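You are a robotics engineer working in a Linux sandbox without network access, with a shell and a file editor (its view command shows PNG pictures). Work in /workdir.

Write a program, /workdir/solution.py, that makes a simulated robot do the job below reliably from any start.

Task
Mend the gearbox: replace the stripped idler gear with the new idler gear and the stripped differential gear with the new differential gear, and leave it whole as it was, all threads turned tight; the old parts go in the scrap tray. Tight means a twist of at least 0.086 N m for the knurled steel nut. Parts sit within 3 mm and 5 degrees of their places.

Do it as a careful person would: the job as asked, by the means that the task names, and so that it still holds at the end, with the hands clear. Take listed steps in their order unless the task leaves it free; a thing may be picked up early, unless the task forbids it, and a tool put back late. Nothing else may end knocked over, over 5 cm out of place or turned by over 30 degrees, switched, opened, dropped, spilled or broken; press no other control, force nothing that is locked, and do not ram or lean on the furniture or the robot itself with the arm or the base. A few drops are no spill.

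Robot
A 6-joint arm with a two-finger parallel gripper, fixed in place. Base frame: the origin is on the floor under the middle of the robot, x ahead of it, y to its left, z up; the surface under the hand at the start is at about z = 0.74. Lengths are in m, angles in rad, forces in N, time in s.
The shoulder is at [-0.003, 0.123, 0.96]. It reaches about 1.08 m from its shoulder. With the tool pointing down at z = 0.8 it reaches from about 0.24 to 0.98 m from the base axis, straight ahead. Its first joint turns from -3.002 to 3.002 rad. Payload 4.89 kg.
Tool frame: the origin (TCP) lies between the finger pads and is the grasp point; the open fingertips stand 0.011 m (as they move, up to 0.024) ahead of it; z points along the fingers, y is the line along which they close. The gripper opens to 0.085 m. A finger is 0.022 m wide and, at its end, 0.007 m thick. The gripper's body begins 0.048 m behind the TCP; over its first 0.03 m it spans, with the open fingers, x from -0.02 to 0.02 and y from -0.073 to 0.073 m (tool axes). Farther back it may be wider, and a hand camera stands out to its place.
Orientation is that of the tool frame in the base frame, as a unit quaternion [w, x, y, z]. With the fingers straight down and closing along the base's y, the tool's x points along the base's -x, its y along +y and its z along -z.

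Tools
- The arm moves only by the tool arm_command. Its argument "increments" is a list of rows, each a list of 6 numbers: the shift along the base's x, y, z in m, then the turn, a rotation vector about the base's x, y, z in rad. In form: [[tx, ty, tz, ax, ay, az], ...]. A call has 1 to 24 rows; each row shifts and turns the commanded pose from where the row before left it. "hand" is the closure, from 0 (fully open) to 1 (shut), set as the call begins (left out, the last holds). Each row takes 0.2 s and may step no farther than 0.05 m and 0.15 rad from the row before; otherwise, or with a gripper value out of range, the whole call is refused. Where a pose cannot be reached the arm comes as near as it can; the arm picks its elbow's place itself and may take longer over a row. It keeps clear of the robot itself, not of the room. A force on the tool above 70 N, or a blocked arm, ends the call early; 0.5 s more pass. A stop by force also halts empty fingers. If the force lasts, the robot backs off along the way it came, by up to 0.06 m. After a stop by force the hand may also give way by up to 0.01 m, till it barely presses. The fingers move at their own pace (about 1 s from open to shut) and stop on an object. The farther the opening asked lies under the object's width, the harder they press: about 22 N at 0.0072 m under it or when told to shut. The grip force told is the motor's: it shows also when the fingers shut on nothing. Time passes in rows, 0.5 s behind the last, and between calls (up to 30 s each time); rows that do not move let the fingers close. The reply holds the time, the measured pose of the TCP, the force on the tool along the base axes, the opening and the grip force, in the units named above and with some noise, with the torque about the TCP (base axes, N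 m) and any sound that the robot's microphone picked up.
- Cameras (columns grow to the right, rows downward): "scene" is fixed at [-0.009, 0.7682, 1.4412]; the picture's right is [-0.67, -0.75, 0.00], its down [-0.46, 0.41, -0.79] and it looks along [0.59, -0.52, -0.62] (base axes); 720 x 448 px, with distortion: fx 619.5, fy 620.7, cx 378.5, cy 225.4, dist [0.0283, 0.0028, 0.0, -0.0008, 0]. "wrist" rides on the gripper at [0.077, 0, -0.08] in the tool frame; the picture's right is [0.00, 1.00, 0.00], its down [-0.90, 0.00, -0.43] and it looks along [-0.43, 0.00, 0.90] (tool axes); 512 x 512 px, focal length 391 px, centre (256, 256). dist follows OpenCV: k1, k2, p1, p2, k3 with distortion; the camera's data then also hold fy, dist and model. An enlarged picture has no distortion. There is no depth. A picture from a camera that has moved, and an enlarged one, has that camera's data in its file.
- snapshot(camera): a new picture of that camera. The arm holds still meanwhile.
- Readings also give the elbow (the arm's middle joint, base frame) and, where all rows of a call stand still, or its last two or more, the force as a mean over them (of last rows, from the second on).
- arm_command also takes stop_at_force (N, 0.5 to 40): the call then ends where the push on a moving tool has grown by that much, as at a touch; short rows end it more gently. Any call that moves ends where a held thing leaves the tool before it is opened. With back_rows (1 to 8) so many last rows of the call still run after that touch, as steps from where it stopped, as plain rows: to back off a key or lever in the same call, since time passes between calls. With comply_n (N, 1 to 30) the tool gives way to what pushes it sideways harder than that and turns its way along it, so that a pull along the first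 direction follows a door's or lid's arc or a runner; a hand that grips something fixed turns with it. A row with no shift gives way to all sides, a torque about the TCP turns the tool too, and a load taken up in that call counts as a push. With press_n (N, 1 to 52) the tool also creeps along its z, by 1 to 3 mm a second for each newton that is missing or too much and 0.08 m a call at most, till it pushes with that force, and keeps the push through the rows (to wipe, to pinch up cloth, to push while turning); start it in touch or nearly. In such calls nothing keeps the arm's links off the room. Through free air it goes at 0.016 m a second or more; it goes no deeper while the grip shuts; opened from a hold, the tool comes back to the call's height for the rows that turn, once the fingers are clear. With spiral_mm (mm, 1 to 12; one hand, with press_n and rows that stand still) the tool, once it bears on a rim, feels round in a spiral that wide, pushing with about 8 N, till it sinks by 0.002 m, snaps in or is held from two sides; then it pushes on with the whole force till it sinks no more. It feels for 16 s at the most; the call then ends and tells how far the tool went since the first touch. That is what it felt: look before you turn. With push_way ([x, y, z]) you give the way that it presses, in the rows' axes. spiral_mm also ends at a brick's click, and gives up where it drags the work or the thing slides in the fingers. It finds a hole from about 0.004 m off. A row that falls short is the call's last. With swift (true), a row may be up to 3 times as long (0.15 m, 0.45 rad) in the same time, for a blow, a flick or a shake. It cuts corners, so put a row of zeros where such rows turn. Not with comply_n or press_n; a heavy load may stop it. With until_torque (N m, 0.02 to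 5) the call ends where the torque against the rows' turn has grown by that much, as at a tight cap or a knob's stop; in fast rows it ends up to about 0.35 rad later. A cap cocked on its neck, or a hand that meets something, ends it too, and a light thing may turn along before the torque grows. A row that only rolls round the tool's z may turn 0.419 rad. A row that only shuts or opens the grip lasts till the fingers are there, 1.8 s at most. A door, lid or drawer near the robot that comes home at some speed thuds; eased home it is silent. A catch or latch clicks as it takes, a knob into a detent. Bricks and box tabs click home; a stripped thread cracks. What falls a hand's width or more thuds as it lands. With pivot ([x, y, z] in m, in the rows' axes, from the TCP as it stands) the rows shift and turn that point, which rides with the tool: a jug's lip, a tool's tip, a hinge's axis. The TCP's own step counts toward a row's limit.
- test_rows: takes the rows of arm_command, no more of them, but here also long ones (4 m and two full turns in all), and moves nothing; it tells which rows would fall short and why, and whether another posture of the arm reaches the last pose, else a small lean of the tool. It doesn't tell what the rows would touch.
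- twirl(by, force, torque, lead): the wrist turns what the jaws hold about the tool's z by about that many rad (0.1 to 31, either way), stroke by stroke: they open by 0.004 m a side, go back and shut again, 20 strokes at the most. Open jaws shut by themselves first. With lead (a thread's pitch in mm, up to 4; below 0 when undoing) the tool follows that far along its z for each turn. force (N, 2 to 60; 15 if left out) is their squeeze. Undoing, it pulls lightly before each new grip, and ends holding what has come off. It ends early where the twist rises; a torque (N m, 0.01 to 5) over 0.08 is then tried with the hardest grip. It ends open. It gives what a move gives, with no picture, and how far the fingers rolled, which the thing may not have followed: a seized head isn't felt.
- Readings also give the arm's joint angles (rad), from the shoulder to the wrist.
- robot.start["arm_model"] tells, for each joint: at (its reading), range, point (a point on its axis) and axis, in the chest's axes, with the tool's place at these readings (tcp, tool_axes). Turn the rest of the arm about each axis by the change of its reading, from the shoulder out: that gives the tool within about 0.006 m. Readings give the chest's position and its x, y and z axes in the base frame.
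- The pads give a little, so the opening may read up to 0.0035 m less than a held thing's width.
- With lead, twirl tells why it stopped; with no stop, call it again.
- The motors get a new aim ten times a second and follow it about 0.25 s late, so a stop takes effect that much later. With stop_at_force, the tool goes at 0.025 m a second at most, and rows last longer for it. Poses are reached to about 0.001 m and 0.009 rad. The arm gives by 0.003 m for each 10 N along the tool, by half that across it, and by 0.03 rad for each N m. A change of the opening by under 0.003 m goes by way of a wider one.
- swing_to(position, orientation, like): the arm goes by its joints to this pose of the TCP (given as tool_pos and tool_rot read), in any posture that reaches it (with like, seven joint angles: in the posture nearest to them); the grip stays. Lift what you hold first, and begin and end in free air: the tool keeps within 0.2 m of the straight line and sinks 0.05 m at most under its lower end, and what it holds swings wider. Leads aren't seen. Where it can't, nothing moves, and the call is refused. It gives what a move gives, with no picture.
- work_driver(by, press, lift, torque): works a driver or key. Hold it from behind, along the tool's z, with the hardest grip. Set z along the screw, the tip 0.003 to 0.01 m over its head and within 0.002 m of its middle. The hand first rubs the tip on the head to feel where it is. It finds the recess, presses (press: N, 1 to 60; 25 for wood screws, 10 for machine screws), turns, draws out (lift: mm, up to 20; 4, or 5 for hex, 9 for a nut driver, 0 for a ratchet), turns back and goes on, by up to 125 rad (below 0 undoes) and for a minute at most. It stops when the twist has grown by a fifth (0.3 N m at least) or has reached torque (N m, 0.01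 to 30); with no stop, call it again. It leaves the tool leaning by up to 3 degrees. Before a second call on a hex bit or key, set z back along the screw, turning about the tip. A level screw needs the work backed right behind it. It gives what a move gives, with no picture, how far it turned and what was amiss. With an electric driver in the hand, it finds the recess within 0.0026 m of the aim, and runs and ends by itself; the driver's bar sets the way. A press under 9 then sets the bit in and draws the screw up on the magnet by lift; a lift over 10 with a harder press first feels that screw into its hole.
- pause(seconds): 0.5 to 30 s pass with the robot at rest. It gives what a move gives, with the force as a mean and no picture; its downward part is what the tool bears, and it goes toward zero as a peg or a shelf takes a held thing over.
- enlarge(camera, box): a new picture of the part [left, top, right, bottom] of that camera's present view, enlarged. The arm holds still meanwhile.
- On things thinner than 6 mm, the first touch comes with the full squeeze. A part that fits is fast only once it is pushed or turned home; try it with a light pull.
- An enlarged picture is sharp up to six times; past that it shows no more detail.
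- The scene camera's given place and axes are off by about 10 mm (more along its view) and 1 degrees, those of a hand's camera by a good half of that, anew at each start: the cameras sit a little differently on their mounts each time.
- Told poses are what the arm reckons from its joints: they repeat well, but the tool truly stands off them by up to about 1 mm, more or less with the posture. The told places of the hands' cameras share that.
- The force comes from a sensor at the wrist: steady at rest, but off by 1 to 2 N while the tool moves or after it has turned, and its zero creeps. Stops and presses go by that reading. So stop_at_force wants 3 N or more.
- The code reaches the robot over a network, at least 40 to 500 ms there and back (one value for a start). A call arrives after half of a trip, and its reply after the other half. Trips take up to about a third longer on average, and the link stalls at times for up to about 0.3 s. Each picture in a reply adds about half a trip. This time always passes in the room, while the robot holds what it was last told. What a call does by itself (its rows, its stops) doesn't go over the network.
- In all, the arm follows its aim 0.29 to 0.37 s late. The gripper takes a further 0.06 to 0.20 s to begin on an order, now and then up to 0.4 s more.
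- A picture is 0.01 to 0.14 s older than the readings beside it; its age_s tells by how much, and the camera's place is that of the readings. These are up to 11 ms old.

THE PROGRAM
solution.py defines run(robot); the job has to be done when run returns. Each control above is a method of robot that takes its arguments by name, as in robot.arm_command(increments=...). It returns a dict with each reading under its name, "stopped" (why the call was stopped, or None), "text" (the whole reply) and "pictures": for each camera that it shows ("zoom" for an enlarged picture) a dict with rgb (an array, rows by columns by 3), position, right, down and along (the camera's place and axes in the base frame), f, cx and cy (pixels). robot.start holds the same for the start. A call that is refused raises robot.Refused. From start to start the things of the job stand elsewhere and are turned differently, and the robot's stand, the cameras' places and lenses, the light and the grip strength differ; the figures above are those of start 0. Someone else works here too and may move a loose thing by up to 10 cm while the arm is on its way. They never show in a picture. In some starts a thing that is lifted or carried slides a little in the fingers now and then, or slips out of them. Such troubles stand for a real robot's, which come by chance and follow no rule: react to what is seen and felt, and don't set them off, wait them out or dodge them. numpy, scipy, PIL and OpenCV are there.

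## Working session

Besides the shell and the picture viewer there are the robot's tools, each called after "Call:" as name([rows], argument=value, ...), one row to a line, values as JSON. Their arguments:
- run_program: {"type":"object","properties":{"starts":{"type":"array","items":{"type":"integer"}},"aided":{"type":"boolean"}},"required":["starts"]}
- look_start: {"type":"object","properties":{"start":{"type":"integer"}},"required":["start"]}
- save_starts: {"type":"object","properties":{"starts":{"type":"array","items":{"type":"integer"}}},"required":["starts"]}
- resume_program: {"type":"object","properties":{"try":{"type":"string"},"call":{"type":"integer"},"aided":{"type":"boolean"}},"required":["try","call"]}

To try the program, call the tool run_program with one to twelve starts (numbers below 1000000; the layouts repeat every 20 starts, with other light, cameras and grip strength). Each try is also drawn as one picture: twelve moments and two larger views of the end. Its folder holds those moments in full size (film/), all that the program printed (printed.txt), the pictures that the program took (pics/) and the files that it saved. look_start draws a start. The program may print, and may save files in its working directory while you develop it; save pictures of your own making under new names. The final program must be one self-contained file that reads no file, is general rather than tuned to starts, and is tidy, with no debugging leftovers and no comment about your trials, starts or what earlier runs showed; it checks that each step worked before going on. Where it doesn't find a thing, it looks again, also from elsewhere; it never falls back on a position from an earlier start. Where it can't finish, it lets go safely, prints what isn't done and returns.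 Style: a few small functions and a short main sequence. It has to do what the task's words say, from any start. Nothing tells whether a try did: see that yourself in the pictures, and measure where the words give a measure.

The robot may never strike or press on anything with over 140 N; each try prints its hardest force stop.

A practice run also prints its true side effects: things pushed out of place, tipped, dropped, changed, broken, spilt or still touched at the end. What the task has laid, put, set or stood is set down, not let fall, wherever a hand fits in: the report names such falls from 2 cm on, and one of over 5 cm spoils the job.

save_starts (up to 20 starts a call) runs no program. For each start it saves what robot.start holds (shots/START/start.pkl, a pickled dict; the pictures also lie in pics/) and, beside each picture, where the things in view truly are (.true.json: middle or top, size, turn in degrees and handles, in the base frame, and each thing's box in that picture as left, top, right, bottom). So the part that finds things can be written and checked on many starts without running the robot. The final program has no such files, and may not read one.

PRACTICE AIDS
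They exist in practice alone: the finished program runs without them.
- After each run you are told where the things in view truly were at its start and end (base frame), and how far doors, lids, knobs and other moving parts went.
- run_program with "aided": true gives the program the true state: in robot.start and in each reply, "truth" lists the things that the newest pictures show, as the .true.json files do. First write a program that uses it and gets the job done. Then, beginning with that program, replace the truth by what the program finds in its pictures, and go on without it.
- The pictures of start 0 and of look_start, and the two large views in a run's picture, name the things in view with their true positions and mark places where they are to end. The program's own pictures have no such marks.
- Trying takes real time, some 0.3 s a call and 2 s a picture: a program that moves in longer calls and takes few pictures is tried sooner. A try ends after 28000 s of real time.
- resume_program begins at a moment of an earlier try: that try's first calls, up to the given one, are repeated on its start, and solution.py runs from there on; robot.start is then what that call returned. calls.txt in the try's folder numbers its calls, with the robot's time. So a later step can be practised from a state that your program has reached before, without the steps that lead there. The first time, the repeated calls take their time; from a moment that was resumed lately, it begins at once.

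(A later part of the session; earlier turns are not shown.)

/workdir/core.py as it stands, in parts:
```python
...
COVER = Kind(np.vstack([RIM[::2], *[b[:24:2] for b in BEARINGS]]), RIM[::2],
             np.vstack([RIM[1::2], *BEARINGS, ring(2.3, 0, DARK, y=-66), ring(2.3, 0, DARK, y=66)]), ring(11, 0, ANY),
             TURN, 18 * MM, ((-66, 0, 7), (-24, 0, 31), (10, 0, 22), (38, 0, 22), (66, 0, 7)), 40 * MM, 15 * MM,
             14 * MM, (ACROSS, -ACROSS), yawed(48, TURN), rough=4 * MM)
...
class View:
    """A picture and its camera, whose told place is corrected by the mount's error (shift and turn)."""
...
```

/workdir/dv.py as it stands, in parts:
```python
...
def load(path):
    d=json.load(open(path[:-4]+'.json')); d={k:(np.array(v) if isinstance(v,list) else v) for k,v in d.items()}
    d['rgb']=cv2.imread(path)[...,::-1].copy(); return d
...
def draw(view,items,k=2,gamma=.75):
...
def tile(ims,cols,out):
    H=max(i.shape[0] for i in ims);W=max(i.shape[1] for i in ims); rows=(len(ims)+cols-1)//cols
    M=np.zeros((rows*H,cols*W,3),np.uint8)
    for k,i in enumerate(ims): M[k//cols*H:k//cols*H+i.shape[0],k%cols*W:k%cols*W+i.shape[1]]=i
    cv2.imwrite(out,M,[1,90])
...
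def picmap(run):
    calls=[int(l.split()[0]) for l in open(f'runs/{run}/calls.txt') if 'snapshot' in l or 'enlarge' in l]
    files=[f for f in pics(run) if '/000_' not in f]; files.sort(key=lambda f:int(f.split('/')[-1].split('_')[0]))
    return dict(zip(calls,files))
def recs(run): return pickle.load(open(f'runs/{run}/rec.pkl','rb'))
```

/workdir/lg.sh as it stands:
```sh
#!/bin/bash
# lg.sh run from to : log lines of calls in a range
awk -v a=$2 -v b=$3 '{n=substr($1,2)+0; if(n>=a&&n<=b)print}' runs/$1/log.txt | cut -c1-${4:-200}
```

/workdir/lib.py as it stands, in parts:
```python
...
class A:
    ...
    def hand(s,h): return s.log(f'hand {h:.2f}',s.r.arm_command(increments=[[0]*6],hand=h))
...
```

```bash
cd /workdir && ./lg.sh 025_start33 660 700 170 | grep -v '  \. ' ; echo; ./lg.sh 025_start33 666 673 200| grep '  \. '; echo ----; ./lg.sh 025_start38 442 502 170 | grep -v '  \. '; echo ----; ./lg.sh 025_start40 455 500 170 | grep -v '  \. '; ./lg.sh 025_start40 460 466 200| grep '  \. '; echo ----;  ./lg.sh 025_start43 330 400 170 | grep -v '  \. '; ./lg.sh 025_start43 337 343 200| grep '  \. '
```

```text
[664 1239]  FIT NUT spur gear's nut [659, 664] 0.56 (178.9 -642.7 760.9 y-167.1 l0.4) moved (-0.3 -0.0 -0.1 y-0.0 l0.4)  0.6s
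[664 1239]  OFFSET spur gear's nut (0.2 -178.6 -55.6 y-76.9 l0.0)
[664 1239] > pick_up spur gear's nut
[672 1253] TROUBLE the spur gear's nut is not in the hand
[672 1253] > recover
[674 1259] > find_case
[676 1262]  CASE 676 0.50 (319.6 -643.1 748.5 y-90.1 l0.0)
[676 1262] > find spur gear's nut
[682 1268]  FIT NUT.upsets[1] spur gear's nut [679, 682] 0.06 (186.0 -646.1 760.0 y-89.2 l0.3) moved (-6.1 5.1 -0.5 y77.8 l0.3)  14.5s
[682 1268]  FIT NUT spur gear's nut [679, 682] 0.04 (164.9 -631.2 751.7 y-167.5 l18.9) moved (11.2 -14.2 -8.8 y-0.4 l18.9)  14.5s
[682 1268]  FIT NUT.upsets[0] spur gear's nut [679, 682] 0.04 (166.9 -632.4 755.7 y-167.1 l14.5) moved (9.4 -12.6 -4.8 y-0.1 l14.5)  14.5s
[691 1294]  FIT NUT spur gear's nut [688, 691] 0.48 (199.0 -594.0 761.0 y0.1 l0.7) moved (0.1 0.2 0.5 y0.1 l0.7)  15.4s
[691 1294]  FIT NUT.upsets[0] spur gear's nut [688, 691] 0.44 (199.0 -594.0 761.1 y0.1 l0.9) moved (0.1 0.2 0.6 y0.1 l0.9)  15.4s
[691 1294]  FIT NUT.upsets[1] spur gear's nut [688, 691] 0.16 (188.7 -595.2 754.9 y111.8 l2.8) moved (-10.2 -1.0 -5.6 y111.8 l2.8)  15.4s
[691 1294]  OFFSET spur gear's nut (-48.9 -158.7 -55.5 y90.2 l0.0)
[691 1294] > pick_up spur gear's nut
[698 1320] > insert

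[666 1241]   . 5 {'hand': 0.65} (178.6 -642.6 848.3 y-103.8 l0.2) F [1.6, 2.4, -2.8] Tz 0.07 gap 0.0297 0.1  
[667 1243]   . 5 {'hand': 0.65} (178.7 -642.5 848.2 y-76.9 l0.1) F [2.0, 1.8, -1.9] Tz 0.06 gap 0.0297 0.1  
[668 1246]   . 11 {'hand': 0.65} (178.9 -643.2 808.7 y3.0 l0.2) F [0.4, 0.4, 0.4] Tz 0.0 gap 0.0297 0.0  
[669 1248]   . 5 {'stop_at_force': 6} (179.0 -642.8 793.2 y2.9 l0.2) F [0.3, -1.3, -0.6] Tz 0.01 gap 0.0297 0.2  
[670 1249]   . 2 {'stop_at_force': 6} (178.3 -642.2 788.9 y2.9 l0.4) F [-1.3, 0.3, 1.2] Tz -0.01 gap 0.0297 0.0  
[671 1251]   . 7 {'stop_at_force': 4} (179.2 -642.6 775.8 y2.9 l0.3) F [0.8, -0.1, -1.1] Tz -0.01 gap 0.0297 0.1  
[672 1253]   . 1 {'hand': 1.0} (179.2 -642.6 775.8 y2.9 l0.3) F [1.2, 0.3, -1.3] Tz 0.01 gap 0.0 29.6  
[673 1254]   . 1 {'hand': 0.93} (179.2 -642.6 775.8 y2.9 l0.3) F [0.5, 0.2, -1.5] Tz 0.0 gap 0.0059 0.0  
----
[442 771]  FIT COVER cover [439, 442] 0.72 (370.2 -742.7 766.6 y-89.9 l0.9) moved (0.2 0.0 -0.4 y0.0 l0.9)  1.5s
[442 771]  OFFSET cover (99.0 -0.2 -14.4 y0.0 l0.0)
[442 771] > pick_up cover
[449 785] > insert
[455 793] > see_grip
[456 793]  FIT held cover [456] 0.28 (370.3 -643.3 837.4 y-88.6 l0.4) slid (-0.0 -0.0 -0.0 y1.4 l0.5)  0.1s
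[456 793] TROUBLE the cover does not lie right in the hand
[456 793] > recover
[458 795] > lay_down
[462 802] > let_go
[463 803] > find_case
[467 809]  CASE 467 0.49 (370.4 -643.7 749.0 y-89.9 l0.0)
[467 809] > find cover
[473 815]  FIT COVER cover [470, 473] 0.71 (371.2 -742.1 766.5 y-88.9 l0.6) moved (-1.9 1.0 -8.0 y1.1 l0.6)  1.7s
[473 815]  OFFSET cover (98.4 0.6 -14.5 y1.0 l0.0)
[473 815] > pick_up cover
[480 830] > insert
[486 838] > see_grip
[487 838]  FIT held cover [487] 0.56 (370.5 -642.0 837.4 y-89.9 l0.9) slid (-0.1 0.8 0.3 y0.2 l0.8)  0.1s
[487 838]  LOAD cover (-14.0 0.8 -8.1 y-89.9 l0.8)
[490 848] > let_go
[491 849] > find_case
[494 854]  CASE 494 0.48 (370.2 -643.8 749.0 y-90.0 l0.0)
[494 854] > find cover
[500 860]  FIT COVER cover [497, 500] 0.55 (370.5 -643.8 780.9 y-89.8 l0.4) moved (0.0 -0.1 -0.7 y-0.2 l0.5)  2.1s
[500 860]  OFFSET cover (0.0 0.3 -0.1 y0.1 l0.0)
[500 860] STEP fit cover's nut
[500 860] > find_case
[502 865]  CASE 502 0.51 (370.5 -643.8 749.0 y-89.7 l0.0)
[502 865] > find cover's nut
----
[457 824]  FIT NUT cover's nut [452, 457] 0.52 (494.5 179.3 761.1 y-44.8 l0.7) moved (0.0 0.1 -0.0 y0.0 l0.7)  0.5s
[457 824]  OFFSET cover's nut (-49.9 -205.9 -31.6 y-45.1 l0.0)
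[457 824] > pick_up cover's nut
[465 839] TROUBLE the cover's nut is not in the hand
[465 839] > recover
[467 845] > find_case
[469 848]  CASE 469 0.49 (543.9 319.4 748.7 y0.3 l0.0)
[469 848] > find cover's nut
[475 855]  FIT NUT cover's nut [472, 475] 0.03 (490.3 186.4 755.8 y-46.0 l18.9) moved (-7.4 2.7 -4.9 y-1.1 l18.9)  14.9s
[475 855]  FIT NUT.upsets[0] cover's nut [472, 475] 0.03 (490.9 188.2 754.8 y-44.8 l0.8) moved (-8.2 4.4 -5.9 y0.0 l0.8)  14.9s
[475 855]  FIT NUT.upsets[1] cover's nut [472, 475] 0.02 (490.6 177.8 781.9 y126.8 l0.1) moved (-1.1 -3.2 21.2 y171.7 l0.1)  14.9s
[484 884]  FIT NUT cover's nut [481, 484] 0.49 (500.8 82.6 761.1 y0.0 l0.5) moved (0.7 0.4 0.4 y0.0 l0.5)  19.5s
[484 884]  FIT NUT.upsets[0] cover's nut [481, 484] 0.45 (500.8 82.6 761.1 y0.0 l0.9) moved (0.8 0.4 0.4 y0.0 l0.9)  19.5s
[484 884]  FIT NUT.upsets[1] cover's nut [481, 484] 0.14 (509.0 79.9 750.5 y58.8 l0.7) moved (9.0 -2.3 -10.2 y58.8 l0.7)  19.5s
[484 884]  OFFSET cover's nut (-44.3 -302.5 -31.6 y-0.3 l0.0)
[484 884] > pick_up cover's nut
[491 916] > insert
[497 926] > see_grip
[498 926]  FIT held cover's nut [498] 0.57 (542.3 385.6 806.9 y0.5 l0.4) slid (0.0 0.4 -0.0 y0.0 l0.1)  0.0s
[498 926]  LOAD cover's nut (-0.1 0.4 -14.7 y-90.2 l0.1)
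[500 930] > let_go
[460 829]   . 5 {'hand': 0.65} (495.1 180.6 850.4 y7.2 l0.5) F [-0.1, 4.0, 1.4] Tz -0.04 gap 0.0296 0.0  
[461 832]   . 12 {'hand': 0.65} (495.3 180.3 810.5 y94.9 l0.6) F [0.0, -0.2, -0.7] Tz -0.02 gap 0.0296 0.0  
[462 834]   . 5 {'stop_at_force': 6} (494.6 179.9 793.9 y95.5 l0.2) F [-0.1, 0.2, 0.8] Tz -0.01 gap 0.0296 0.0  
[463 835]   . 3 {'stop_at_force': 6} (494.9 179.2 788.2 y94.9 l0.5) F [-0.1, -0.3, -0.6] Tz 0.0 gap 0.0296 0.2  
[464 837]   . 7 {'stop_at_force': 4} (493.7 178.2 775.9 y94.9 l0.2) F [0.5, -0.2, 0.0] Tz -0.01 gap 0.0296 0.0  
[465 839]   . 1 {'hand': 1.0} (493.7 178.2 776.0 y95.5 l0.2) F [-0.2, -0.2, 0.1] Tz 0.0 gap 0.0 24.6  
[466 840]   . 1 {'hand': 0.93} (493.7 178.2 776.0 y95.5 l0.2) F [-0.3, 0.2, 0.0] Tz 0.0 gap 0.006 0.1  
----
[335 618]  FIT IDLER new idler gear [332, 335] 0.72 (297.2 -688.1 763.8 y-5.8 l0.0) moved (-0.2 0.3 1.1 y0.1 l0.0)  0.5s
[335 618]  OFFSET new idler gear (100.4 -78.0 -13.2 y88.8 l0.0)
[335 618] > pick_up new idler gear
[342 630] TROUBLE the new idler gear is not in the hand
[342 630] > recover
[344 636] > find_case
[346 639]  CASE 346 0.51 (368.0 -594.2 749.0 y-89.9 l0.0)
[346 639] > find new idler gear
[352 645]  FIT IDLER.upsets[1] new idler gear [349, 352] 0.07 (309.8 -700.2 764.8 y101.0 l0.3) moved (13.7 -10.1 1.8 y106.8 l0.3)  15.1s
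[352 645]  FIT IDLER.upsets[0] new idler gear [349, 352] 0.03 (309.1 -692.6 777.6 y-9.4 l27.4) moved (12.2 -2.6 14.6 y-3.6 l27.4)  15.1s
[352 645]  FIT IDLER new idler gear [349, 352] 0.03 (309.5 -690.2 778.5 y-6.3 l29.4) moved (12.3 -0.1 15.5 y-0.5 l29.4)  15.1s
[361 671]  FIT IDLER new idler gear [358, 361] 0.76 (229.4 -674.3 762.9 y3.1 l0.3) moved (-0.5 -0.8 -0.1 y3.1 l0.3)  15.9s
[361 671]  FIT IDLER.upsets[0] new idler gear [358, 361] 0.37 (229.6 -673.7 763.7 y1.7 l9.7) moved (-0.4 -0.2 0.7 y1.7 l9.7)  15.9s
[361 671]  FIT IDLER.upsets[1] new idler gear [358, 361] 0.16 (222.8 -681.8 758.4 y132.6 l1.7) moved (-7.1 -8.3 -4.6 y132.6 l1.7)  15.9s
[361 671]  OFFSET new idler gear (92.4 -146.6 -14.1 y97.7 l0.0)
[361 671] > pick_up new idler gear
[368 697] > insert
[374 707] > see_grip
[375 707]  FIT held new idler gear [375] 0.53 (383.4 -593.5 794.2 y-4.7 l0.6) slid (0.1 0.6 1.0 y-0.1 l0.4)  0.1s
[375 707]  LOAD new idler gear (0.2 0.6 -12.2 y-0.2 l0.4)
[377 712] > let_go
[378 713] > find_case
[381 717]  CASE 381 0.51 (368.1 -594.2 749.0 y-90.0 l0.0)
[381 717] > find new idler gear
[387 723]  FIT IDLER new idler gear [384, 387] 0.69 (383.0 -594.7 777.0 y-4.6 l0.4) moved (0.5 -0.4 -0.5 y0.1 l0.3)  0.6s
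[387 723]  OFFSET new idler gear (0.5 -0.1 0.0 y90.1 l0.0)
[387 723] STEP fit new differential gear
[387 723] > find_case
[389 726]  CASE 389 0.55 (368.0 -594.3 749.0 y-89.9 l0.0)
[389 726] > find new differential gear
[395 733]  FIT DIFF new differential gear [392, 395] 0.82 (48.7 -535.2 773.6 y4.3 l15.3) moved (-0.2 0.0 0.2 y-0.3 l0.1)  0.5s
[395 733]  OFFSET new differential gear (-44.8 -297.8 -17.4 y97.0 l15.3)
[395 733] > pick_up new differential gear
[337 620]   . 4 {'hand': 0.54} (297.0 -687.6 850.8 y-30.9 l0.2) F [0.7, -0.4, 0.7] Tz 0.02 gap 0.0388 0.1  
[338 622]   . 6 {'hand': 0.54} (297.0 -687.8 850.3 y4.2 l0.3) F [0.1, -0.6, 0.3] Tz -0.01 gap 0.0388 0.0  
[339 625]   . 12 {'stop_at_force': 6} (297.0 -687.9 796.8 y4.2 l0.2) F [-0.5, 1.4, -0.1] Tz -0.01 gap 0.0388 0.0  
[340 626]   . 3 {'stop_at_force': 6} (297.0 -687.7 790.7 y4.2 l0.2) F [0.4, -0.5, -0.3] Tz 0.01 gap 0.0388 0.1  
[341 629]   . 7 {'stop_at_force': 4} (297.4 -688.8 777.5 y4.2 l0.2) F [0.4, -0.1, 0.5] Tz 0.0 gap 0.0388 0.1  
[342 630]   . 1 {'hand': 1.0} (297.5 -688.9 777.5 y4.1 l0.4) F [0.2, 0.0, -0.2] Tz 0.0 gap 0.0 19.4  
[343 632]   . 1 {'hand': 0.93} (297.5 -688.9 777.5 y4.2 l0.4) F [0.1, 0.0, -0.2] Tz 0.01 gap 0.006 0.0  
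```

```bash
cd /workdir && cat dv.py | head -60; ls runs/025_start38/pics | sed -n 1,5p; ./lg.sh 025_start38 443 462 200 | grep '  \. '
```

```text
import json,glob,pickle,sys
from core import *
np.set_printoptions(precision=4,suppress=True,linewidth=200)
def load(path):
    d=json.load(open(path[:-4]+'.json')); d={k:(np.array(v) if isinstance(v,list) else v) for k,v in d.items()}
    d['rgb']=cv2.imread(path)[...,::-1].copy(); return d
def pics(run): return sorted(glob.glob(f'runs/{run}/pics/*.png'))
def truth(s):
    T={}
    for c in('scene','wrist'):
        for t in json.load(open(f'shots/{s%20}/pics/000_{c}.true.json'))['things']: T[t['name']]=t
    return T
def box0(s):
    c=truth(s)['gearbox cover']; return pose_of([*c['centre'][:2],.749],[0,0,np.radians(c['yaw']+90)])
def draw(view,items,k=2,gamma=.75):
    im=cv2.resize((255*(view.rgb/255)**gamma).astype(np.uint8)[...,::-1],None,fx=k,fy=k,interpolation=cv2.INTER_CUBIC)
    for shape,pose,col in items:
        px,n=view.trace(shape,pose); ok=view.inside(px)
        for p,m,o in zip(px,n,ok):
            if not o: continue
            p=(p+.5)*k-.5; t=m[::-1]*(-1,1)*1.2
            cv2.line(im,tuple(((p-t)*16).astype(int).tolist()),tuple(((p+t)*16).astype(int).tolist()),col,1,cv2.LINE_AA,4)
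    return im
def tile(ims,cols,out):
    H=max(i.shape[0] for i in ims);W=max(i.shape[1] for i in ims); rows=(len(ims)+cols-1)//cols
    M=np.zeros((rows*H,cols*W,3),np.uint8)
    for k,i in enumerate(ims): M[k//cols*H:k//cols*H+i.shape[0],k%cols*W:k%cols*W+i.shape[1]]=i
    cv2.imwrite(out,M,[1,90])
def ortho(view,pose,z,half,res,centre=(0,0),grid=10,gamma=.6):
    gx,gy=np.meshgrid(np.arange(-half[0],half[0]+1e-9,res)+centre[0],np.arange(-half[1],half[1]+1e-9,res)+centre[1],indexing='ij')
    uv=view.project(carry(pose,np.stack([gx,gy,0*gx+z],-1)*MM)).astype(np.float32)
    im=(255*(np.clip(cv2.remap(view.rgb,uv,None,cv2.INTER_CUBIC),0,255)/255)**gamma).astype(np.uint8)[...,::-1].copy()
    if grid:
        for x in np.arange(-300,300,grid):
            for y in np.arange(-300,300,grid):
                i,j=round((x-centre[0]+half[0])/res),round((y-centre[1]+half[1])/res)
                if 0<=i<im.shape[0] and 0<=j<im.shape[1]: cv2.drawMarker(im,(j,i),(0,255,0) if x and y else (0,0,255),0,5)
    return im
def picmap(run):
    calls=[int(l.split()[0]) for l in open(f'runs/{run}/calls.txt') if 'snapshot' in l or 'enlarge' in l]
    files=[f for f in pics(run) if '/000_' not in f]; files.sort(key=lambda f:int(f.split('/')[-1].split('_')[0]))
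    return dict(zip(calls,files))
def recs(run): return pickle.load(open(f'runs/{run}/rec.pkl','rb'))
000_scene.json
000_scene.png
000_wrist.json
000_wrist.png
001_scene.json
[444 775]   . 8 {'hand': 0.39} (383.6 -743.5 813.2 y-0.1 l0.4) F [-0.3, -0.3, 0.0] Tz 0.01 gap 0.0522 0.1  
[445 777]   . 5 {'stop_at_force': 6} (383.9 -743.0 797.6 y-0.1 l0.2) F [0.3, -0.1, 0.3] Tz 0.01 gap 0.0522 0.0  
[446 778]   . 3 {'stop_at_force': 6} (384.8 -742.9 792.8 y0.3 l0.2) F [0.3, 0.1, -0.3] Tz 0.0 gap 0.0522 0.1  
[447 781]   . 9 {'stop_at_force': 4} (383.7 -742.7 774.3 y0.3 l0.5) F [0.0, 0.0, -0.2] Tz 0.01 gap 0.0522 0.0  
[448 783]   . 1 {'hand': 1.0} (383.7 -742.7 774.5 y0.3 l0.5) F [-0.3, 0.2, -0.1] Tz 0.01 gap 0.0399 28.4  
[449 785]   . 5 {'stop_at_force': 6} (383.4 -742.6 780.7 y0.3 l0.6) F [0.1, -0.2, -1.4] Tz -0.03 gap 0.0399 28.1  
[450 786]   . 3 {} (383.3 -742.4 811.0 y0.3 l0.5) F [-0.3, 0.1, -1.2] Tz -0.03 gap 0.0399 29.0  
[451 788]   . 3 {} (383.8 -737.6 849.5 y0.3 l0.5) F [0.0, -0.4, -0.9] Tz -0.02 gap 0.0399 28.1  
[452 789]   . 2 {} (383.8 -707.7 850.4 y0.3 l0.5) F [0.1, -0.2, -0.6] Tz -0.02 gap 0.0399 28.2  
[453 790]   . 4 {} (382.8 -643.5 849.7 y0.2 l0.8) F [0.3, -0.3, -0.7] Tz -0.02 gap 0.0399 28.2  
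[454 792]   . 2 {'stop_at_force': 6} (384.0 -644.1 850.8 y0.3 l0.5) F [-0.3, 0.3, -0.8] Tz 0.0 gap 0.0399 27.8  
[455 793]   . 3 {'stop_at_force': 6} (383.8 -643.3 845.4 y0.2 l0.6) F [0.0, -0.2, 0.0] Tz 0.01 gap 0.0399 29.0  
[457 795]   . 4 {'stop_at_force': 10} (383.6 -643.2 858.3 y0.2 l0.6) F [-0.3, 0.0, -1.5] Tz -0.01 gap 0.0399 28.7  
[459 797]   . 5 {} (383.5 -738.9 848.6 y0.3 l0.6) F [0.0, 0.5, -0.6] Tz 0.0 gap 0.0399 28.1  
[460 798]   . 3 {} (384.2 -744.2 810.1 y0.3 l0.6) F [0.1, -0.1, -0.8] Tz 0.01 gap 0.0399 28.4  
[461 801]   . 7 {'stop_at_force': 6} (383.8 -743.8 784.7 y0.3 l0.6) F [-0.3, -0.3, -0.7] Tz 0.01 gap 0.0399 28.6  
[462 802]   . 13 {'stop_at_force': 3.5} (383.8 -744.0 782.4 y0.2 l0.5) F [0.2, 0.2, -0.6] Tz -0.01 gap 0.0399 28.4 STOP stopped in row 4: the force on the tool changed by as much as was asked; the com
```

```bash
cd /workdir && export OMP_NUM_THREADS=1 OPENBLAS_NUM_THREADS=1 && cat > t50.py <<'EOF'
from dv import *
run='025_start38'; pm=picmap(run); ims=[]
for r in recs(run):
    if r[0]=='fit_held' and r[1]=='cover':
        v=View(load(pm[r[2][0]]),r[3]); hand,ld=r[4]
        print(r[2],r[6])
        ims.append(draw(v,[(COVER.shape,hand@ld,(0,255,0)),(COVER.shape,r[5],(0,0,255))],k=1))
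tile(ims,2,'v/held38.png')
EOF
python3 t50.py
```

```text
[456] 0.27540011642025347
[487] 0.559337750577479
```

View /workdir/v/held38.png

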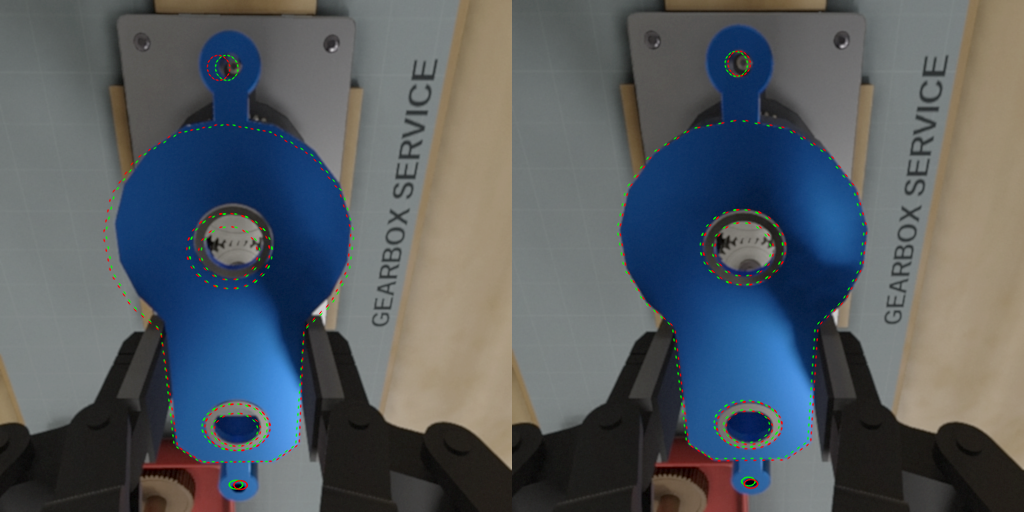

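```bash
cd /workdir && cat build.sh && mkdir -p v/src025 && cp src/*.py v/src025/ && ./build.sh final && cp solution.py v/final_a.py && wc -l solution.py && awk 'length>120' solution.py | wc -l && grep -n -i -E "open\(|pickle|truth|log\(|debug|start [0-9]|trial|practice|print\(" solution.py; python3 -m pyflakes solution.py 2>&1 | head; python3 -c "
import ast,re
src=open('solution.py').read(); t=ast.parse(src)
names=[n.name for n in ast.walk(t) if isinstance(n,(ast.FunctionDef,ast.ClassDef))]
names+=[x.id for n in t.body if isinstance(n,ast.Assign) for tg in n.targets for x in ast.walk(tg) if isinstance(x,ast.Name)]
print('unused:',[n for n in set(names) if len(re.findall(r'\b'+n+r'\b',src))<2])
print('longest:',sorted([(n.end_lineno-n.lineno+1,n.name) for n in ast.walk(t) if isinstance(n,ast.FunctionDef)])[-5:])
import solution"
```

```text
#!/bin/bash
cd /workdir; cat src/[a-z]_*.py > core.py
if [ "$1" = final ]; then cp core.py solution.py; elif [ "$1" = dev ]; then cat core.py devwrap.py $2 > solution.py; fi
1280 solution.py
0
291:def footprint(kind, spare=0.):
299:    return footprint(kind) - (0, 0, kind.height)
875:            views.append(self.look(carry(guess, footprint(part.kind, 12 * MM * part.fallen))))
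950:        sweeps = carry(part.pose, footprint(part.kind, -8 * MM) - (0, 0, part.kind.height / 2))[:, None] + sweep
988:        pose, score = fit_held(self.look(carry(hand @ self.load, footprint(part.kind))), part.kind, hand, self.load)
1035:            around = np.vstack([footprint(part.kind, spare), carry(inv(self.load), finger_points(part.kind, spare))])
1038:                        and self.ground(carry(pose, footprint(part.kind)), but=part).min() > level - MM
1067:            around = self.ground(carry(landing, footprint(part.kind, spare)), but=part)
1255:        print(f"The hand could not withdraw: {trouble}.")
1276:        print("The gearbox is mended.")
1279:        print(f"Stopped, because {trouble}. Not done: {left}.")
python3.13: No module named pyflakes
unused: ['run', '__post_init__']
longest: [(20, 'fit_mount'), (20, 'insert'), (22, 'refine'), (23, 'pick_up'), (23, 'run')]
```

Call:
run_program(starts=[44,45,46,47,48,49,50,51,52,53,54,55])

```text
start 44: the program ran to its end; ended at 1408 s after 718 calls; force stops 0; side effects: none; picture: runs/026_start44/film.png
truly, at the start (base frame, m): idler gear middle [0.351, 0.544, 0.756], turned 90.0 degrees; differential gear middle [0.274, 0.501, 0.763], turned -36.0 degrees; gearbox cover middle [0.159, 0.681, 0.772], turned -45.0 degrees; spur gear middle [0.132, 0.708, 0.8], turned -45.0 degrees; knurled steel nut middle [0.112, 0.728, 0.787], turned -45.0 degrees; knurled steel nut middle [0.206, 0.634, 0.787], turned -45.0 degrees; knurled steel nut middle [0.132, 0.708, 0.811], turned -45.0 degrees; stripped differential gear middle [0.176, 0.664, 0.777], turned -45.0 degrees; scrap top [0.052, 0.873, 0.753], turned -45.0 degrees; gearbox case middle [0.158, 0.682, 0.782],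 turned -45.0 degrees; gearbox board middle [0.179, 0.696, 0.747], turned -45.0 degrees
truly, at the end (base frame, m): differential gear middle [0.176, 0.663, 0.777], turned -30.0 degrees; gearbox cover middle [0.159, 0.68, 0.772], turned -45.0 degrees; spur gear middle [0.132, 0.707, 0.8], turned -43.0 degrees; knurled steel nut middle [0.113, 0.726, 0.787], turned 140.0 degrees; knurled steel nut middle [0.206, 0.633, 0.787], turned 126.0 degrees; knurled steel nut middle [0.132, 0.707, 0.811], turned -58.0 degrees; stripped idler gear middle [0.03, 0.892, 0.76], turned -40.0 degrees; stripped differential gear middle [0.064, 0.856, 0.767], turned -42.0 degrees; scrap top [0.052, 0.873, 0.753], turned -45.0 degrees; gearbox case middle [0.158, 0.681, 0.782], turned -45.0 degrees; gearbox board middle [0.179, 0.696, 0.747], turned -45.0 degrees; scrap tray middle [0.052, 0.873, 0.76], turned -45.0 degrees; gearbox leaflet middle [0.284, 0.967, 0.873], turned -47.0 degrees
The gearbox is mended.

start 45: the program ran to its end; ended at 1323 s after 713 calls; force stops 0; side effects: none; picture: runs/026_start45/film.png
truly, at the start (base frame, m): idler gear middle [0.467, -0.543, 0.747], turned 70.0 degrees; differential gear middle [0.445, -0.418, 0.763], turned -78.0 degrees; gearbox cover middle [0.681, -0.301, 0.772], turned -135.0 degrees; spur gear middle [0.708, -0.274, 0.8], turned -135.0 degrees; knurled steel nut middle [0.728, -0.254, 0.787], turned -135.0 degrees; knurled steel nut middle [0.634, -0.347, 0.787], turned -135.0 degrees; knurled steel nut middle [0.708, -0.274, 0.811], turned -135.0 degrees; stripped differential gear middle [0.664, -0.318, 0.777], turned -135.0 degrees; scrap top [0.873, -0.193, 0.753], turned -135.0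 degrees
truly, at the end (base frame, m): differential gear middle [0.664, -0.318, 0.777], turned -77.0 degrees; gearbox cover middle [0.681, -0.301, 0.772], turned -135.0 degrees; spur gear middle [0.707, -0.274, 0.8], turned -132.0 degrees; knurled steel nut middle [0.727, -0.254, 0.787], turned 60.0 degrees; knurled steel nut middle [0.634, -0.348, 0.787], turned 66.0 degrees; knurled steel nut middle [0.707, -0.274, 0.811], turned 79.0 degrees; stripped idler gear middle [0.892, -0.17, 0.76], turned -130.0 degrees; stripped differential gear middle [0.856, -0.207, 0.767], turned -133.0 degrees; scrap top [0.873, -0.193, 0.753], turned -135.0 degrees; gearbox case middle [0.682, -0.3, 0.782], turned -135.0 degrees; gearbox board middle [0.696, -0.321, 0.747], turned -135.0 degrees; scrap tray middle [0.873, -0.193, 0.76], turned -135.0 degrees; gearbox leaflet middle [0.871, -0.527, 0.873], turned -146.0 degrees
The gearbox is mended.

start 46: the program ran to its end; ended at 1399 s after 729 calls; force stops 0; side effects: none; picture: runs/026_start46/film.png
truly, at the start (base frame, m): idler gear middle [0.674, 0.164, 0.756], turned -95.0 degrees; differential gear middle [0.397, 0.08, 0.754], turned 53.0 degrees; gearbox cover middle [0.594, 0.169, 0.772], turned -90.0 degrees; spur gear middle [0.594, 0.207, 0.8], turned -90.0 degrees; knurled steel nut middle [0.594, 0.235, 0.787], turned -90.0 degrees; knurled steel nut middle [0.594, 0.103, 0.787], turned -90.0 degrees; knurled steel nut middle [0.594, 0.207, 0.811], turned -90.0 degrees; stripped differential gear middle [0.594, 0.145, 0.777], turned -90.0 degrees; scrap top [0.654, 0.381, 0.753], turned -90.0 degrees; gearbox case middle [0.594, 0.171, 0.782], turned -90.0 degrees; gearbox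 board middle [0.619, 0.166, 0.747], turned -90.0 degrees; gearbox leaflet middle [0.913, 0.22, 0.873], turned -103.0 degrees; scrap tray middle [0.654, 0.381, 0.76], turned -90.0 degrees
truly, at the end (base frame, m): differential gear middle [0.595, 0.145, 0.777], turned 49.0 degrees; gearbox cover middle [0.595, 0.169, 0.772], turned -90.0 degrees; spur gear middle [0.595, 0.207, 0.8], turned -88.0 degrees; knurled steel nut middle [0.595, 0.235, 0.787], turned 108.0 degrees; knurled steel nut middle [0.595, 0.103, 0.787], turned 111.0 degrees; knurled steel nut middle [0.595, 0.207, 0.811], turned 114.0 degrees; stripped idler gear middle [0.653, 0.41, 0.76], turned -85.0 degrees; stripped differential gear middle [0.653, 0.36, 0.767], turned -87.0 degrees; scrap top [0.654, 0.381, 0.753], turned -90.0 degrees; gearbox case middle [0.595, 0.171, 0.782], turned -90.0 degrees; gearbox board middle [0.62, 0.166, 0.747], turned -90.0 degrees; scrap tray middle [0.654, 0.381, 0.76], turned -90.0 degrees; gearbox leaflet middle [0.913, 0.22, 0.873], turned -103.0 degrees
The gearbox is mended.

start 47: the program ran to its end; ended at 1375 s after 761 calls; force stops 0; side effects: none; picture: runs/026_start47/film.png
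truly, at the start (base frame, m): idler gear middle [0.147, -0.669, 0.756], turned 89.0 degrees; differential gear middle [0.048, -0.558, 0.763], turned 135.0 degrees; gearbox cover middle [0.319, -0.594, 0.772], turned 180.0 degrees; spur gear middle [0.357, -0.594, 0.8], turned -180.0 degrees; knurled steel nut middle [0.385, -0.594, 0.787], turned 180.0 degrees; knurled steel nut middle [0.253, -0.594, 0.787], turned 180.0 degrees; knurled steel nut middle [0.357, -0.594, 0.811], turned 180.0 degrees; stripped differential gear middle [0.295, -0.594, 0.777], turned -180.0 degrees; scrap top [0.531, -0.654, 0.753], turned -180.0 degrees; gearbox case middle [0.321, -0.594, 0.782], turned 180.0 degrees; gearbox board middle [0.316, -0.619, 0.747], turned -180.0 degrees; scrap tray middle [0.531, -0.654, 0.76], turned -180.0 degrees; gearbox leaflet middle [0.343, -0.88, 0.873], turned 178.0 degrees
truly, at the end (base frame, m): differential gear middle [0.295, -0.593, 0.777], turned 136.0 degrees; gearbox cover middle [0.32, -0.594, 0.772], turned 180.0 degrees; spur gear middle [0.357, -0.594, 0.8], turned -178.0 degrees; knurled steel nut middle [0.385, -0.593, 0.787], turned 36.0 degrees; knurled steel nut middle [0.253, -0.593, 0.787], turned 8.0 degrees; knurled steel nut middle [0.357, -0.593, 0.811], turned 22.0 degrees; stripped idler gear middle [0.561, -0.651, 0.76], turned -176.0 degrees; stripped differential gear middle [0.51, -0.652, 0.767], turned -178.0 degrees; scrap top [0.531, -0.654, 0.753], turned 180.0 degrees; gearbox case middle [0.321, -0.593, 0.782], turned 180.0 degrees; gearbox board middle [0.316, -0.619, 0.747], turned 180.0 degrees; scrap tray middle [0.531, -0.654, 0.76], turned 180.0 degrees; gearbox leaflet middle [0.343, -0.88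, 0.873], turned 178.0 degrees
The gearbox is mended.

start 48: the program ran to its end; ended at 1401 s after 741 calls; force stops 0; side effects: none; picture: runs/026_start48/film.png
truly, at the start (base frame, m): idler gear middle [0.333, -0.545, 0.752], turned -169.0 degrees; differential gear middle [0.026, -0.649, 0.763], turned 75.0 degrees; gearbox cover middle [0.319, -0.644, 0.772], turned 180.0 degrees; spur gear middle [0.357, -0.644, 0.8], turned -180.0 degrees; knurled steel nut middle [0.385, -0.644, 0.787], turned 180.0 degrees; knurled steel nut middle [0.253, -0.644, 0.787], turned 180.0 degrees; knurled steel nut middle [0.357, -0.644, 0.811], turned 180.0 degrees; stripped differential gear middle [0.295, -0.644, 0.777], turned -180.0 degrees; scrap top [0.531, -0.704, 0.753], turned -180.0 degrees; gearbox case middle [0.321, -0.644, 0.782], turned 180.0 degrees; gearbox board middle [0.316, -0.669, 0.747], turned -180.0 degrees
truly, at the end (base frame, m): differential gear middle [0.297, -0.644, 0.777], turned 79.0 degrees; gearbox cover middle [0.32, -0.644, 0.772], turned 180.0 degrees; spur gear middle [0.358, -0.644, 0.8], turned -178.0 degrees; knurled steel nut middle [0.386, -0.644, 0.787], turned 31.0 degrees; knurled steel nut middle [0.254, -0.644, 0.787], turned 16.0 degrees; knurled steel nut middle [0.358, -0.644, 0.811], turned 22.0 degrees; stripped idler gear middle [0.56, -0.701, 0.76], turned -175.0 degrees; stripped differential gear middle [0.512, -0.702, 0.767], turned -177.0 degrees; scrap top [0.532, -0.704, 0.753], turned 180.0 degrees; gearbox case middle [0.322, -0.644, 0.782], turned 180.0 degrees; gearbox board middle [0.317, -0.669, 0.747], turned 180.0 degrees; scrap tray middle [0.532, -0.704, 0.76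], turned 180.0 degrees; gearbox leaflet middle [0.344, -0.935, 0.873], turned 172.0 degrees
The gearbox is mended.

start 49: the program ran to its end; ended at 1376 s after 741 calls; force stops 0; side effects: none; picture: runs/026_start49/film.png
truly, at the start (base frame, m): idler gear middle [0.629, 0.32, 0.756], turned 101.0 degrees; differential gear middle [0.414, 0.398, 0.754], turned 168.0 degrees; gearbox cover middle [0.544, 0.319, 0.772], turned -90.0 degrees; spur gear middle [0.544, 0.357, 0.8], turned -90.0 degrees; knurled steel nut middle [0.544, 0.385, 0.787], turned -90.0 degrees; knurled steel nut middle [0.544, 0.253, 0.787], turned -90.0 degrees; knurled steel nut middle [0.544, 0.357, 0.811], turned -90.0 degrees; stripped differential gear middle [0.544, 0.295, 0.777], turned -90.0 degrees; scrap top [0.604, 0.531, 0.753], turned -90.0 degrees; gearbox case middle [0.544, 0.321, 0.782], turned -90.0 degrees; gearbox board middle [0.569, 0.316, 0.747], turned -90.0 degrees
truly, at the end (base frame, m): differential gear middle [0.541, 0.295, 0.777], turned 155.0 degrees; gearbox cover middle [0.541, 0.318, 0.772], turned -90.0 degrees; spur gear middle [0.541, 0.357, 0.8], turned -87.0 degrees; knurled steel nut middle [0.541, 0.385, 0.787], turned 120.0 degrees; knurled steel nut middle [0.541, 0.253, 0.787], turned 84.0 degrees; knurled steel nut middle [0.541, 0.357, 0.811], turned 112.0 degrees; stripped idler gear middle [0.599, 0.56, 0.76], turned -83.0 degrees; stripped differential gear middle [0.598, 0.51, 0.767], turned -87.0 degrees; scrap top [0.602, 0.531, 0.753], turned -90.0 degrees; gearbox case middle [0.541, 0.321, 0.782], turned -90.0 degrees; gearbox board middle [0.567, 0.316, 0.747], turned -90.0 degrees;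 scrap tray middle [0.602, 0.531, 0.76], turned -90.0 degrees; gearbox leaflet middle [0.834, 0.419, 0.873], turned -94.0 degrees
The gearbox is mended.

start 50: the program ran to its end; ended at 1342 s after 732 calls; force stops 0; side effects: none; picture: runs/026_start50/film.png
truly, at the start (base frame, m): idler gear middle [0.382, 0.628, 0.756], turned -165.0 degrees; differential gear middle [0.281, 0.485, 0.76], turned 48.0 degrees; gearbox cover middle [0.23, 0.681, 0.772], turned -45.0 degrees; spur gear middle [0.203, 0.708, 0.8], turned -45.0 degrees; knurled steel nut middle [0.183, 0.728, 0.787], turned -45.0 degrees; knurled steel nut middle [0.276, 0.634, 0.787], turned -45.0 degrees; knurled steel nut middle [0.203, 0.708, 0.811], turned -45.0 degrees; stripped differential gear middle [0.247, 0.664, 0.777], turned -45.0 degrees; scrap top [0.122, 0.873, 0.753], turned -45.0 degrees; gearbox case middle [0.228, 0.682, 0.782], turned -45.0 degrees; gearbox board middle [0.25, 0.696, 0.747], turned -45.0 degrees
truly, at the end (base frame, m): differential gear middle [0.248, 0.663, 0.777], turned 49.0 degrees; gearbox cover middle [0.231, 0.68, 0.772], turned -45.0 degrees; spur gear middle [0.204, 0.707, 0.8], turned -43.0 degrees; knurled steel nut middle [0.184, 0.727, 0.787], turned 163.0 degrees; knurled steel nut middle [0.277, 0.634, 0.787], turned 136.0 degrees; knurled steel nut middle [0.204, 0.707, 0.811], turned 152.0 degrees; stripped idler gear middle [0.101, 0.892, 0.76], turned -41.0 degrees; stripped differential gear middle [0.136, 0.857, 0.767], turned -42.0 degrees; scrap top [0.123, 0.873, 0.753], turned -45.0 degrees; gearbox case middle [0.229, 0.682, 0.782], turned -45.0 degrees; gearbox board middle [0.25, 0.696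, 0.747], turned -45.0 degrees; scrap tray middle [0.123, 0.873, 0.76], turned -45.0 degrees; gearbox leaflet middle [0.395, 0.919, 0.873], turned -37.0 degrees
The gearbox is mended.

start 51: the program ran to its end; ended at 101 s after 36 calls; force stops 0; side effects: none; picture: runs/026_start51/film.png
truly, at the start (base frame, m): idler gear middle [0.221, -0.741, 0.756], turned -23.0 degrees; differential gear middle [-0.05, -0.594, 0.763], turned -176.0 degrees; gearbox cover middle [0.219, -0.644, 0.772], turned 180.0 degrees; spur gear middle [0.257, -0.644, 0.8], turned -180.0 degrees; knurled steel nut middle [0.285, -0.644, 0.787], turned 180.0 degrees; knurled steel nut middle [0.153, -0.644, 0.787], turned 180.0 degrees; knurled steel nut middle [0.257, -0.644, 0.811], turned 180.0 degrees; stripped differential gear middle [0.195, -0.644, 0.777], turned -180.0 degrees; scrap top [0.431, -0.704, 0.753], turned -180.0 degrees
truly, at the end (base frame, m): idler gear middle [0.221, -0.741, 0.756], turned -23.0 degrees; differential gear middle [-0.05, -0.594, 0.763], turned -176.0 degrees; gearbox cover middle [0.219, -0.644, 0.772], turned 180.0 degrees; spur gear middle [0.257, -0.644, 0.8], turned -180.0 degrees; knurled steel nut middle [0.285, -0.644, 0.787], turned 180.0 degrees; knurled steel nut middle [0.153, -0.644, 0.787], turned 180.0 degrees; knurled steel nut middle [0.257, -0.644, 0.811], turned 180.0 degrees; stripped differential gear middle [0.195, -0.644, 0.777], turned -180.0 degrees; scrap top [0.431, -0.704, 0.753], turned -180.0 degrees; gearbox case middle [0.221, -0.644, 0.782], turned 180.0 degrees; gearbox board middle [0.216, -0.669, 0.747], turned -180.0 degrees; scrap tray middle [0.431, -0.704, 0.76],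 turned -180.0 degrees
Stopped, because the gearbox was not found. Not done: locate the new idler gear; locate the new differential gear; set aside the spur gear's nut; set aside the spur gear; set aside the cover's nut; set aside the cover's nut; set aside the cover; scrap the stripped idler gear; scrap the stripped differential gear; fit the new idler gear; fit the new differential gear; fit the cover; fit the cover's nut; fit the cover's nut; fit the spur gear; fit the spur gear's nut.

start 52: the program ran to its end; ended at 1404 s after 713 calls; force stops 0; side effects: none; picture: runs/026_start52/film.png
truly, at the start (base frame, m): idler gear middle [0.665, -0.151, 0.756], turned -23.0 degrees; differential gear middle [0.713, -0.026, 0.763], turned 136.0 degrees; gearbox cover middle [0.644, 0.119, 0.772], turned -90.0 degrees; spur gear middle [0.644, 0.157, 0.8], turned -90.0 degrees; knurled steel nut middle [0.644, 0.185, 0.787], turned -90.0 degrees; knurled steel nut middle [0.644, 0.053, 0.787], turned -90.0 degrees; knurled steel nut middle [0.644, 0.157, 0.811], turned -90.0 degrees; stripped differential gear middle [0.644, 0.095, 0.777], turned -90.0 degrees; scrap top [0.704, 0.331, 0.753], turned -90.0 degrees; scrap tray middle [0.704, 0.331, 0.76], turned -90.0 degrees; gearbox case middle [0.644, 0.121, 0.782], turned -90.0 degrees
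truly, at the end (base frame, m): differential gear middle [0.643, 0.094, 0.777], turned 133.0 degrees; gearbox cover middle [0.643, 0.118, 0.772], turned -90.0 degrees; spur gear middle [0.643, 0.156, 0.8], turned -88.0 degrees; knurled steel nut middle [0.643, 0.184, 0.787], turned 118.0 degrees; knurled steel nut middle [0.643, 0.052, 0.787], turned 113.0 degrees; knurled steel nut middle [0.643, 0.156, 0.811], turned 129.0 degrees; stripped idler gear middle [0.701, 0.359, 0.76], turned -78.0 degrees; stripped differential gear middle [0.701, 0.309, 0.767], turned -87.0 degrees; scrap top [0.704, 0.331, 0.753], turned -90.0 degrees; gearbox case middle [0.643, 0.12, 0.782], turned -90.0 degrees; gearbox board middle [0.669, 0.116, 0.747], turned -90.0 degrees; scrap tray middle [0.704, 0.331, 0.76], turned -90.0 degrees; gearbox leaflet middle [0.961, 0.247, 0.873], turned -89.0 degrees
The gearbox is mended.

start 53: the program ran to its end; ended at 1449 s after 720 calls; force stops 0; side effects: none; picture: runs/026_start53/film.png
truly, at the start (base frame, m): idler gear middle [0.209, -0.722, 0.756], turned -97.0 degrees; differential gear middle [0.048, -0.627, 0.763], turned 112.0 degrees; gearbox cover middle [0.319, -0.644, 0.772], turned 180.0 degrees; spur gear middle [0.357, -0.644, 0.8], turned -180.0 degrees; knurled steel nut middle [0.385, -0.644, 0.787], turned 180.0 degrees; knurled steel nut middle [0.253, -0.644, 0.787], turned 180.0 degrees; knurled steel nut middle [0.357, -0.644, 0.811], turned 180.0 degrees; stripped differential gear middle [0.295, -0.644, 0.777], turned -180.0 degrees; scrap top [0.531, -0.704, 0.753], turned -180.0 degrees; gearbox case middle [0.321, -0.644, 0.782], turned 180.0 degrees; gearbox board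 middle [0.316, -0.669, 0.747], turned -180.0 degrees
truly, at the end (base frame, m): differential gear middle [0.295, -0.645, 0.777], turned 115.0 degrees; gearbox cover middle [0.319, -0.645, 0.772], turned -180.0 degrees; spur gear middle [0.357, -0.645, 0.8], turned -178.0 degrees; knurled steel nut middle [0.385, -0.645, 0.787], turned 20.0 degrees; knurled steel nut middle [0.253, -0.645, 0.787], turned 12.0 degrees; knurled steel nut middle [0.357, -0.645, 0.811], turned 22.0 degrees; stripped idler gear middle [0.56, -0.702, 0.76], turned -175.0 degrees; stripped differential gear middle [0.511, -0.703, 0.767], turned -178.0 degrees; scrap top [0.531, -0.704, 0.753], turned -180.0 degrees; gearbox case middle [0.321, -0.645, 0.782], turned 180.0 degrees; gearbox board middle [0.316, -0.669, 0.747], turned -180.0 degrees; scrap tray middle [0.531, -0.704, 0.76], turned -180.0 degrees; gearbox leaflet middle [0.352, -0.948, 0.873], turned -171.0 degrees
The gearbox is mended.

start 54: the program ran to its end; ended at 1410 s after 762 calls; force stops 0; side effects: none; picture: runs/026_start54/film.png
truly, at the start (base frame, m): idler gear middle [0.521, 0.018, 0.756], turned 39.0 degrees; differential gear middle [0.661, 0.063, 0.763], turned -11.0 degrees; gearbox cover middle [0.594, 0.269, 0.772], turned -90.0 degrees; spur gear middle [0.594, 0.307, 0.8], turned -90.0 degrees; knurled steel nut middle [0.594, 0.335, 0.787], turned -90.0 degrees; knurled steel nut middle [0.594, 0.203, 0.787], turned -90.0 degrees; knurled steel nut middle [0.594, 0.307, 0.811], turned -90.0 degrees; stripped differential gear middle [0.594, 0.245, 0.777], turned -90.0 degrees; scrap top [0.654, 0.481, 0.753], turned -90.0 degrees
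truly, at the end (base frame, m): differential gear middle [0.593, 0.246, 0.777], turned -11.0 degrees; gearbox cover middle [0.593, 0.27, 0.772], turned -90.0 degrees; spur gear middle [0.593, 0.308, 0.8], turned -88.0 degrees; knurled steel nut middle [0.593, 0.336, 0.787], turned 124.0 degrees; knurled steel nut middle [0.593, 0.204, 0.787], turned 104.0 degrees; knurled steel nut middle [0.593, 0.308, 0.811], turned 115.0 degrees; stripped idler gear middle [0.651, 0.512, 0.76], turned -85.0 degrees; stripped differential gear middle [0.651, 0.46, 0.767], turned -87.0 degrees; scrap top [0.654, 0.481, 0.753], turned -90.0 degrees; gearbox case middle [0.593, 0.272, 0.782], turned -90.0 degrees; gearbox board middle [0.619, 0.266, 0.747], turned -90.0 degrees; scrap tray middle [0.654, 0.481, 0.76], turned -90.0 degrees; gearbox leaflet middle [0.906, 0.365, 0.873], turned -92.0 degrees
The gearbox is mended.

start 55: the program ran to its end; ended at 1366 s after 719 calls; force stops 0; side effects: none; picture: runs/026_start55/film.png
truly, at the start (base frame, m): idler gear middle [0.372, 0.554, 0.756], turned 131.0 degrees; differential gear middle [0.055, 0.585, 0.754], turned 42.0 degrees; gearbox cover middle [0.159, 0.681, 0.772], turned -45.0 degrees; spur gear middle [0.132, 0.708, 0.8], turned -45.0 degrees; knurled steel nut middle [0.112, 0.728, 0.787], turned -45.0 degrees; knurled steel nut middle [0.206, 0.634, 0.787], turned -45.0 degrees; knurled steel nut middle [0.132, 0.708, 0.811], turned -45.0 degrees; stripped differential gear middle [0.176, 0.664, 0.777], turned -45.0 degrees; scrap top [0.052, 0.873, 0.753], turned -45.0 degrees; gearbox case middle [0.158, 0.682, 0.782], turned -45.0 degrees; gearbox board middle [0.179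, 0.696, 0.747], turned -45.0 degrees
truly, at the end (base frame, m): differential gear middle [0.175, 0.664, 0.777], turned 34.0 degrees; gearbox cover middle [0.157, 0.68, 0.772], turned -45.0 degrees; spur gear middle [0.131, 0.708, 0.8], turned -43.0 degrees; knurled steel nut middle [0.111, 0.727, 0.787], turned 162.0 degrees; knurled steel nut middle [0.204, 0.634, 0.787], turned 129.0 degrees; knurled steel nut middle [0.131, 0.707, 0.811], turned 152.0 degrees; stripped idler gear middle [0.029, 0.891, 0.76], turned -40.0 degrees; stripped differential gear middle [0.063, 0.856, 0.767], turned -42.0 degrees; scrap top [0.051, 0.873, 0.753], turned -45.0 degrees; gearbox case middle [0.156, 0.682, 0.782], turned -45.0 degrees; gearbox board middle [0.178, 0.696, 0.747], turned -45.0 degrees; scrap tray middle [0.051, 0.873, 0.76], turned -45.0 degrees; gearbox leaflet middle [0.391, 0.883, 0.873], turned -31.0 degrees
The gearbox is mended.
```

```bash
cd /workdir && cut -c1-170 runs/026_start51/calls.txt; ls runs/026_start51/pics | grep png; echo; tail -45 runs/026_start44/calls.txt | cut -c1-220
```

```text
1 0.2 s snapshot
2 2.2 s arm_command
3 7.1 s arm_command
4 12.1 s arm_command
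5 12.4 s snapshot
6 13.0 s test_rows
7 15.1 s arm_command
8 15.4 s snapshot
9 15.9 s test_rows
10 18.2 s arm_command
11 18.5 s snapshot
12 19.0 s test_rows
13 22.5 s arm_command
14 22.8 s snapshot
15 23.3 s test_rows
16 26.8 s arm_command
17 27.2 s snapshot
18 27.7 s test_rows
19 32.2 s arm_command
20 36.6 s arm_command
21 36.9 s snapshot
22 46.0 s arm_command
23 51.7 s arm_command
24 53.5 s arm_command
25 59.2 s arm_command
26 61.2 s arm_command
27 66.9 s arm_command
28 68.8 s arm_command
29 74.6 s arm_command
30 76.5 s arm_command
31 82.3 s arm_command
32 84.3 s arm_command
33 90.0 s arm_command
34 91.4 s arm_command
35 96.1 s arm_command
36 100.4 s arm_command
000_scene.png
000_wrist.png
001_scene.png
006_wrist.png
010_wrist.png
014_wrist.png
017_wrist.png
021_wrist.png
026_wrist.png

674 1267.0 s snapshot
675 1267.3 s test_rows
676 1269.3 s arm_command
677 1269.4 s enlarge
678 1269.6 s test_rows
679 1272.8 s arm_command
680 1272.9 s enlarge
681 1273.9 s test_rows
682 1278.3 s arm_command
683 1280.1 s arm_command
684 1281.3 s arm_command
685 1283.5 s arm_command
686 1285.7 s arm_command
687 1289.8 s arm_command
688 1294.0 s arm_command
689 1298.0 s arm_command
690 1302.0 s arm_command
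691 1307.5 s arm_command
692 1311.7 s arm_command
693 1316.0 s arm_command
694 1320.2 s arm_command
695 1324.4 s arm_command
696 1328.4 s arm_command
697 1332.5 s arm_command
698 1336.7 s arm_command
699 1340.9 s arm_command
700 1345.1 s arm_command
701 1350.4 s arm_command
702 1353.9 s arm_command
703 1360.6 s twirl
704 1362.4 s arm_command
705 1376.7 s twirl
706 1378.8 s arm_command
707 1393.5 s twirl
708 1394.7 s arm_command
709 1398.1 s arm_command
710 1398.2 s snapshot
711 1398.5 s test_rows
712 1400.5 s arm_command
713 1400.6 s enlarge
714 1400.7 s test_rows
715 1404.0 s arm_command
716 1404.1 s enlarge
717 1405.9 s arm_command
718 1408.1 s arm_command
```

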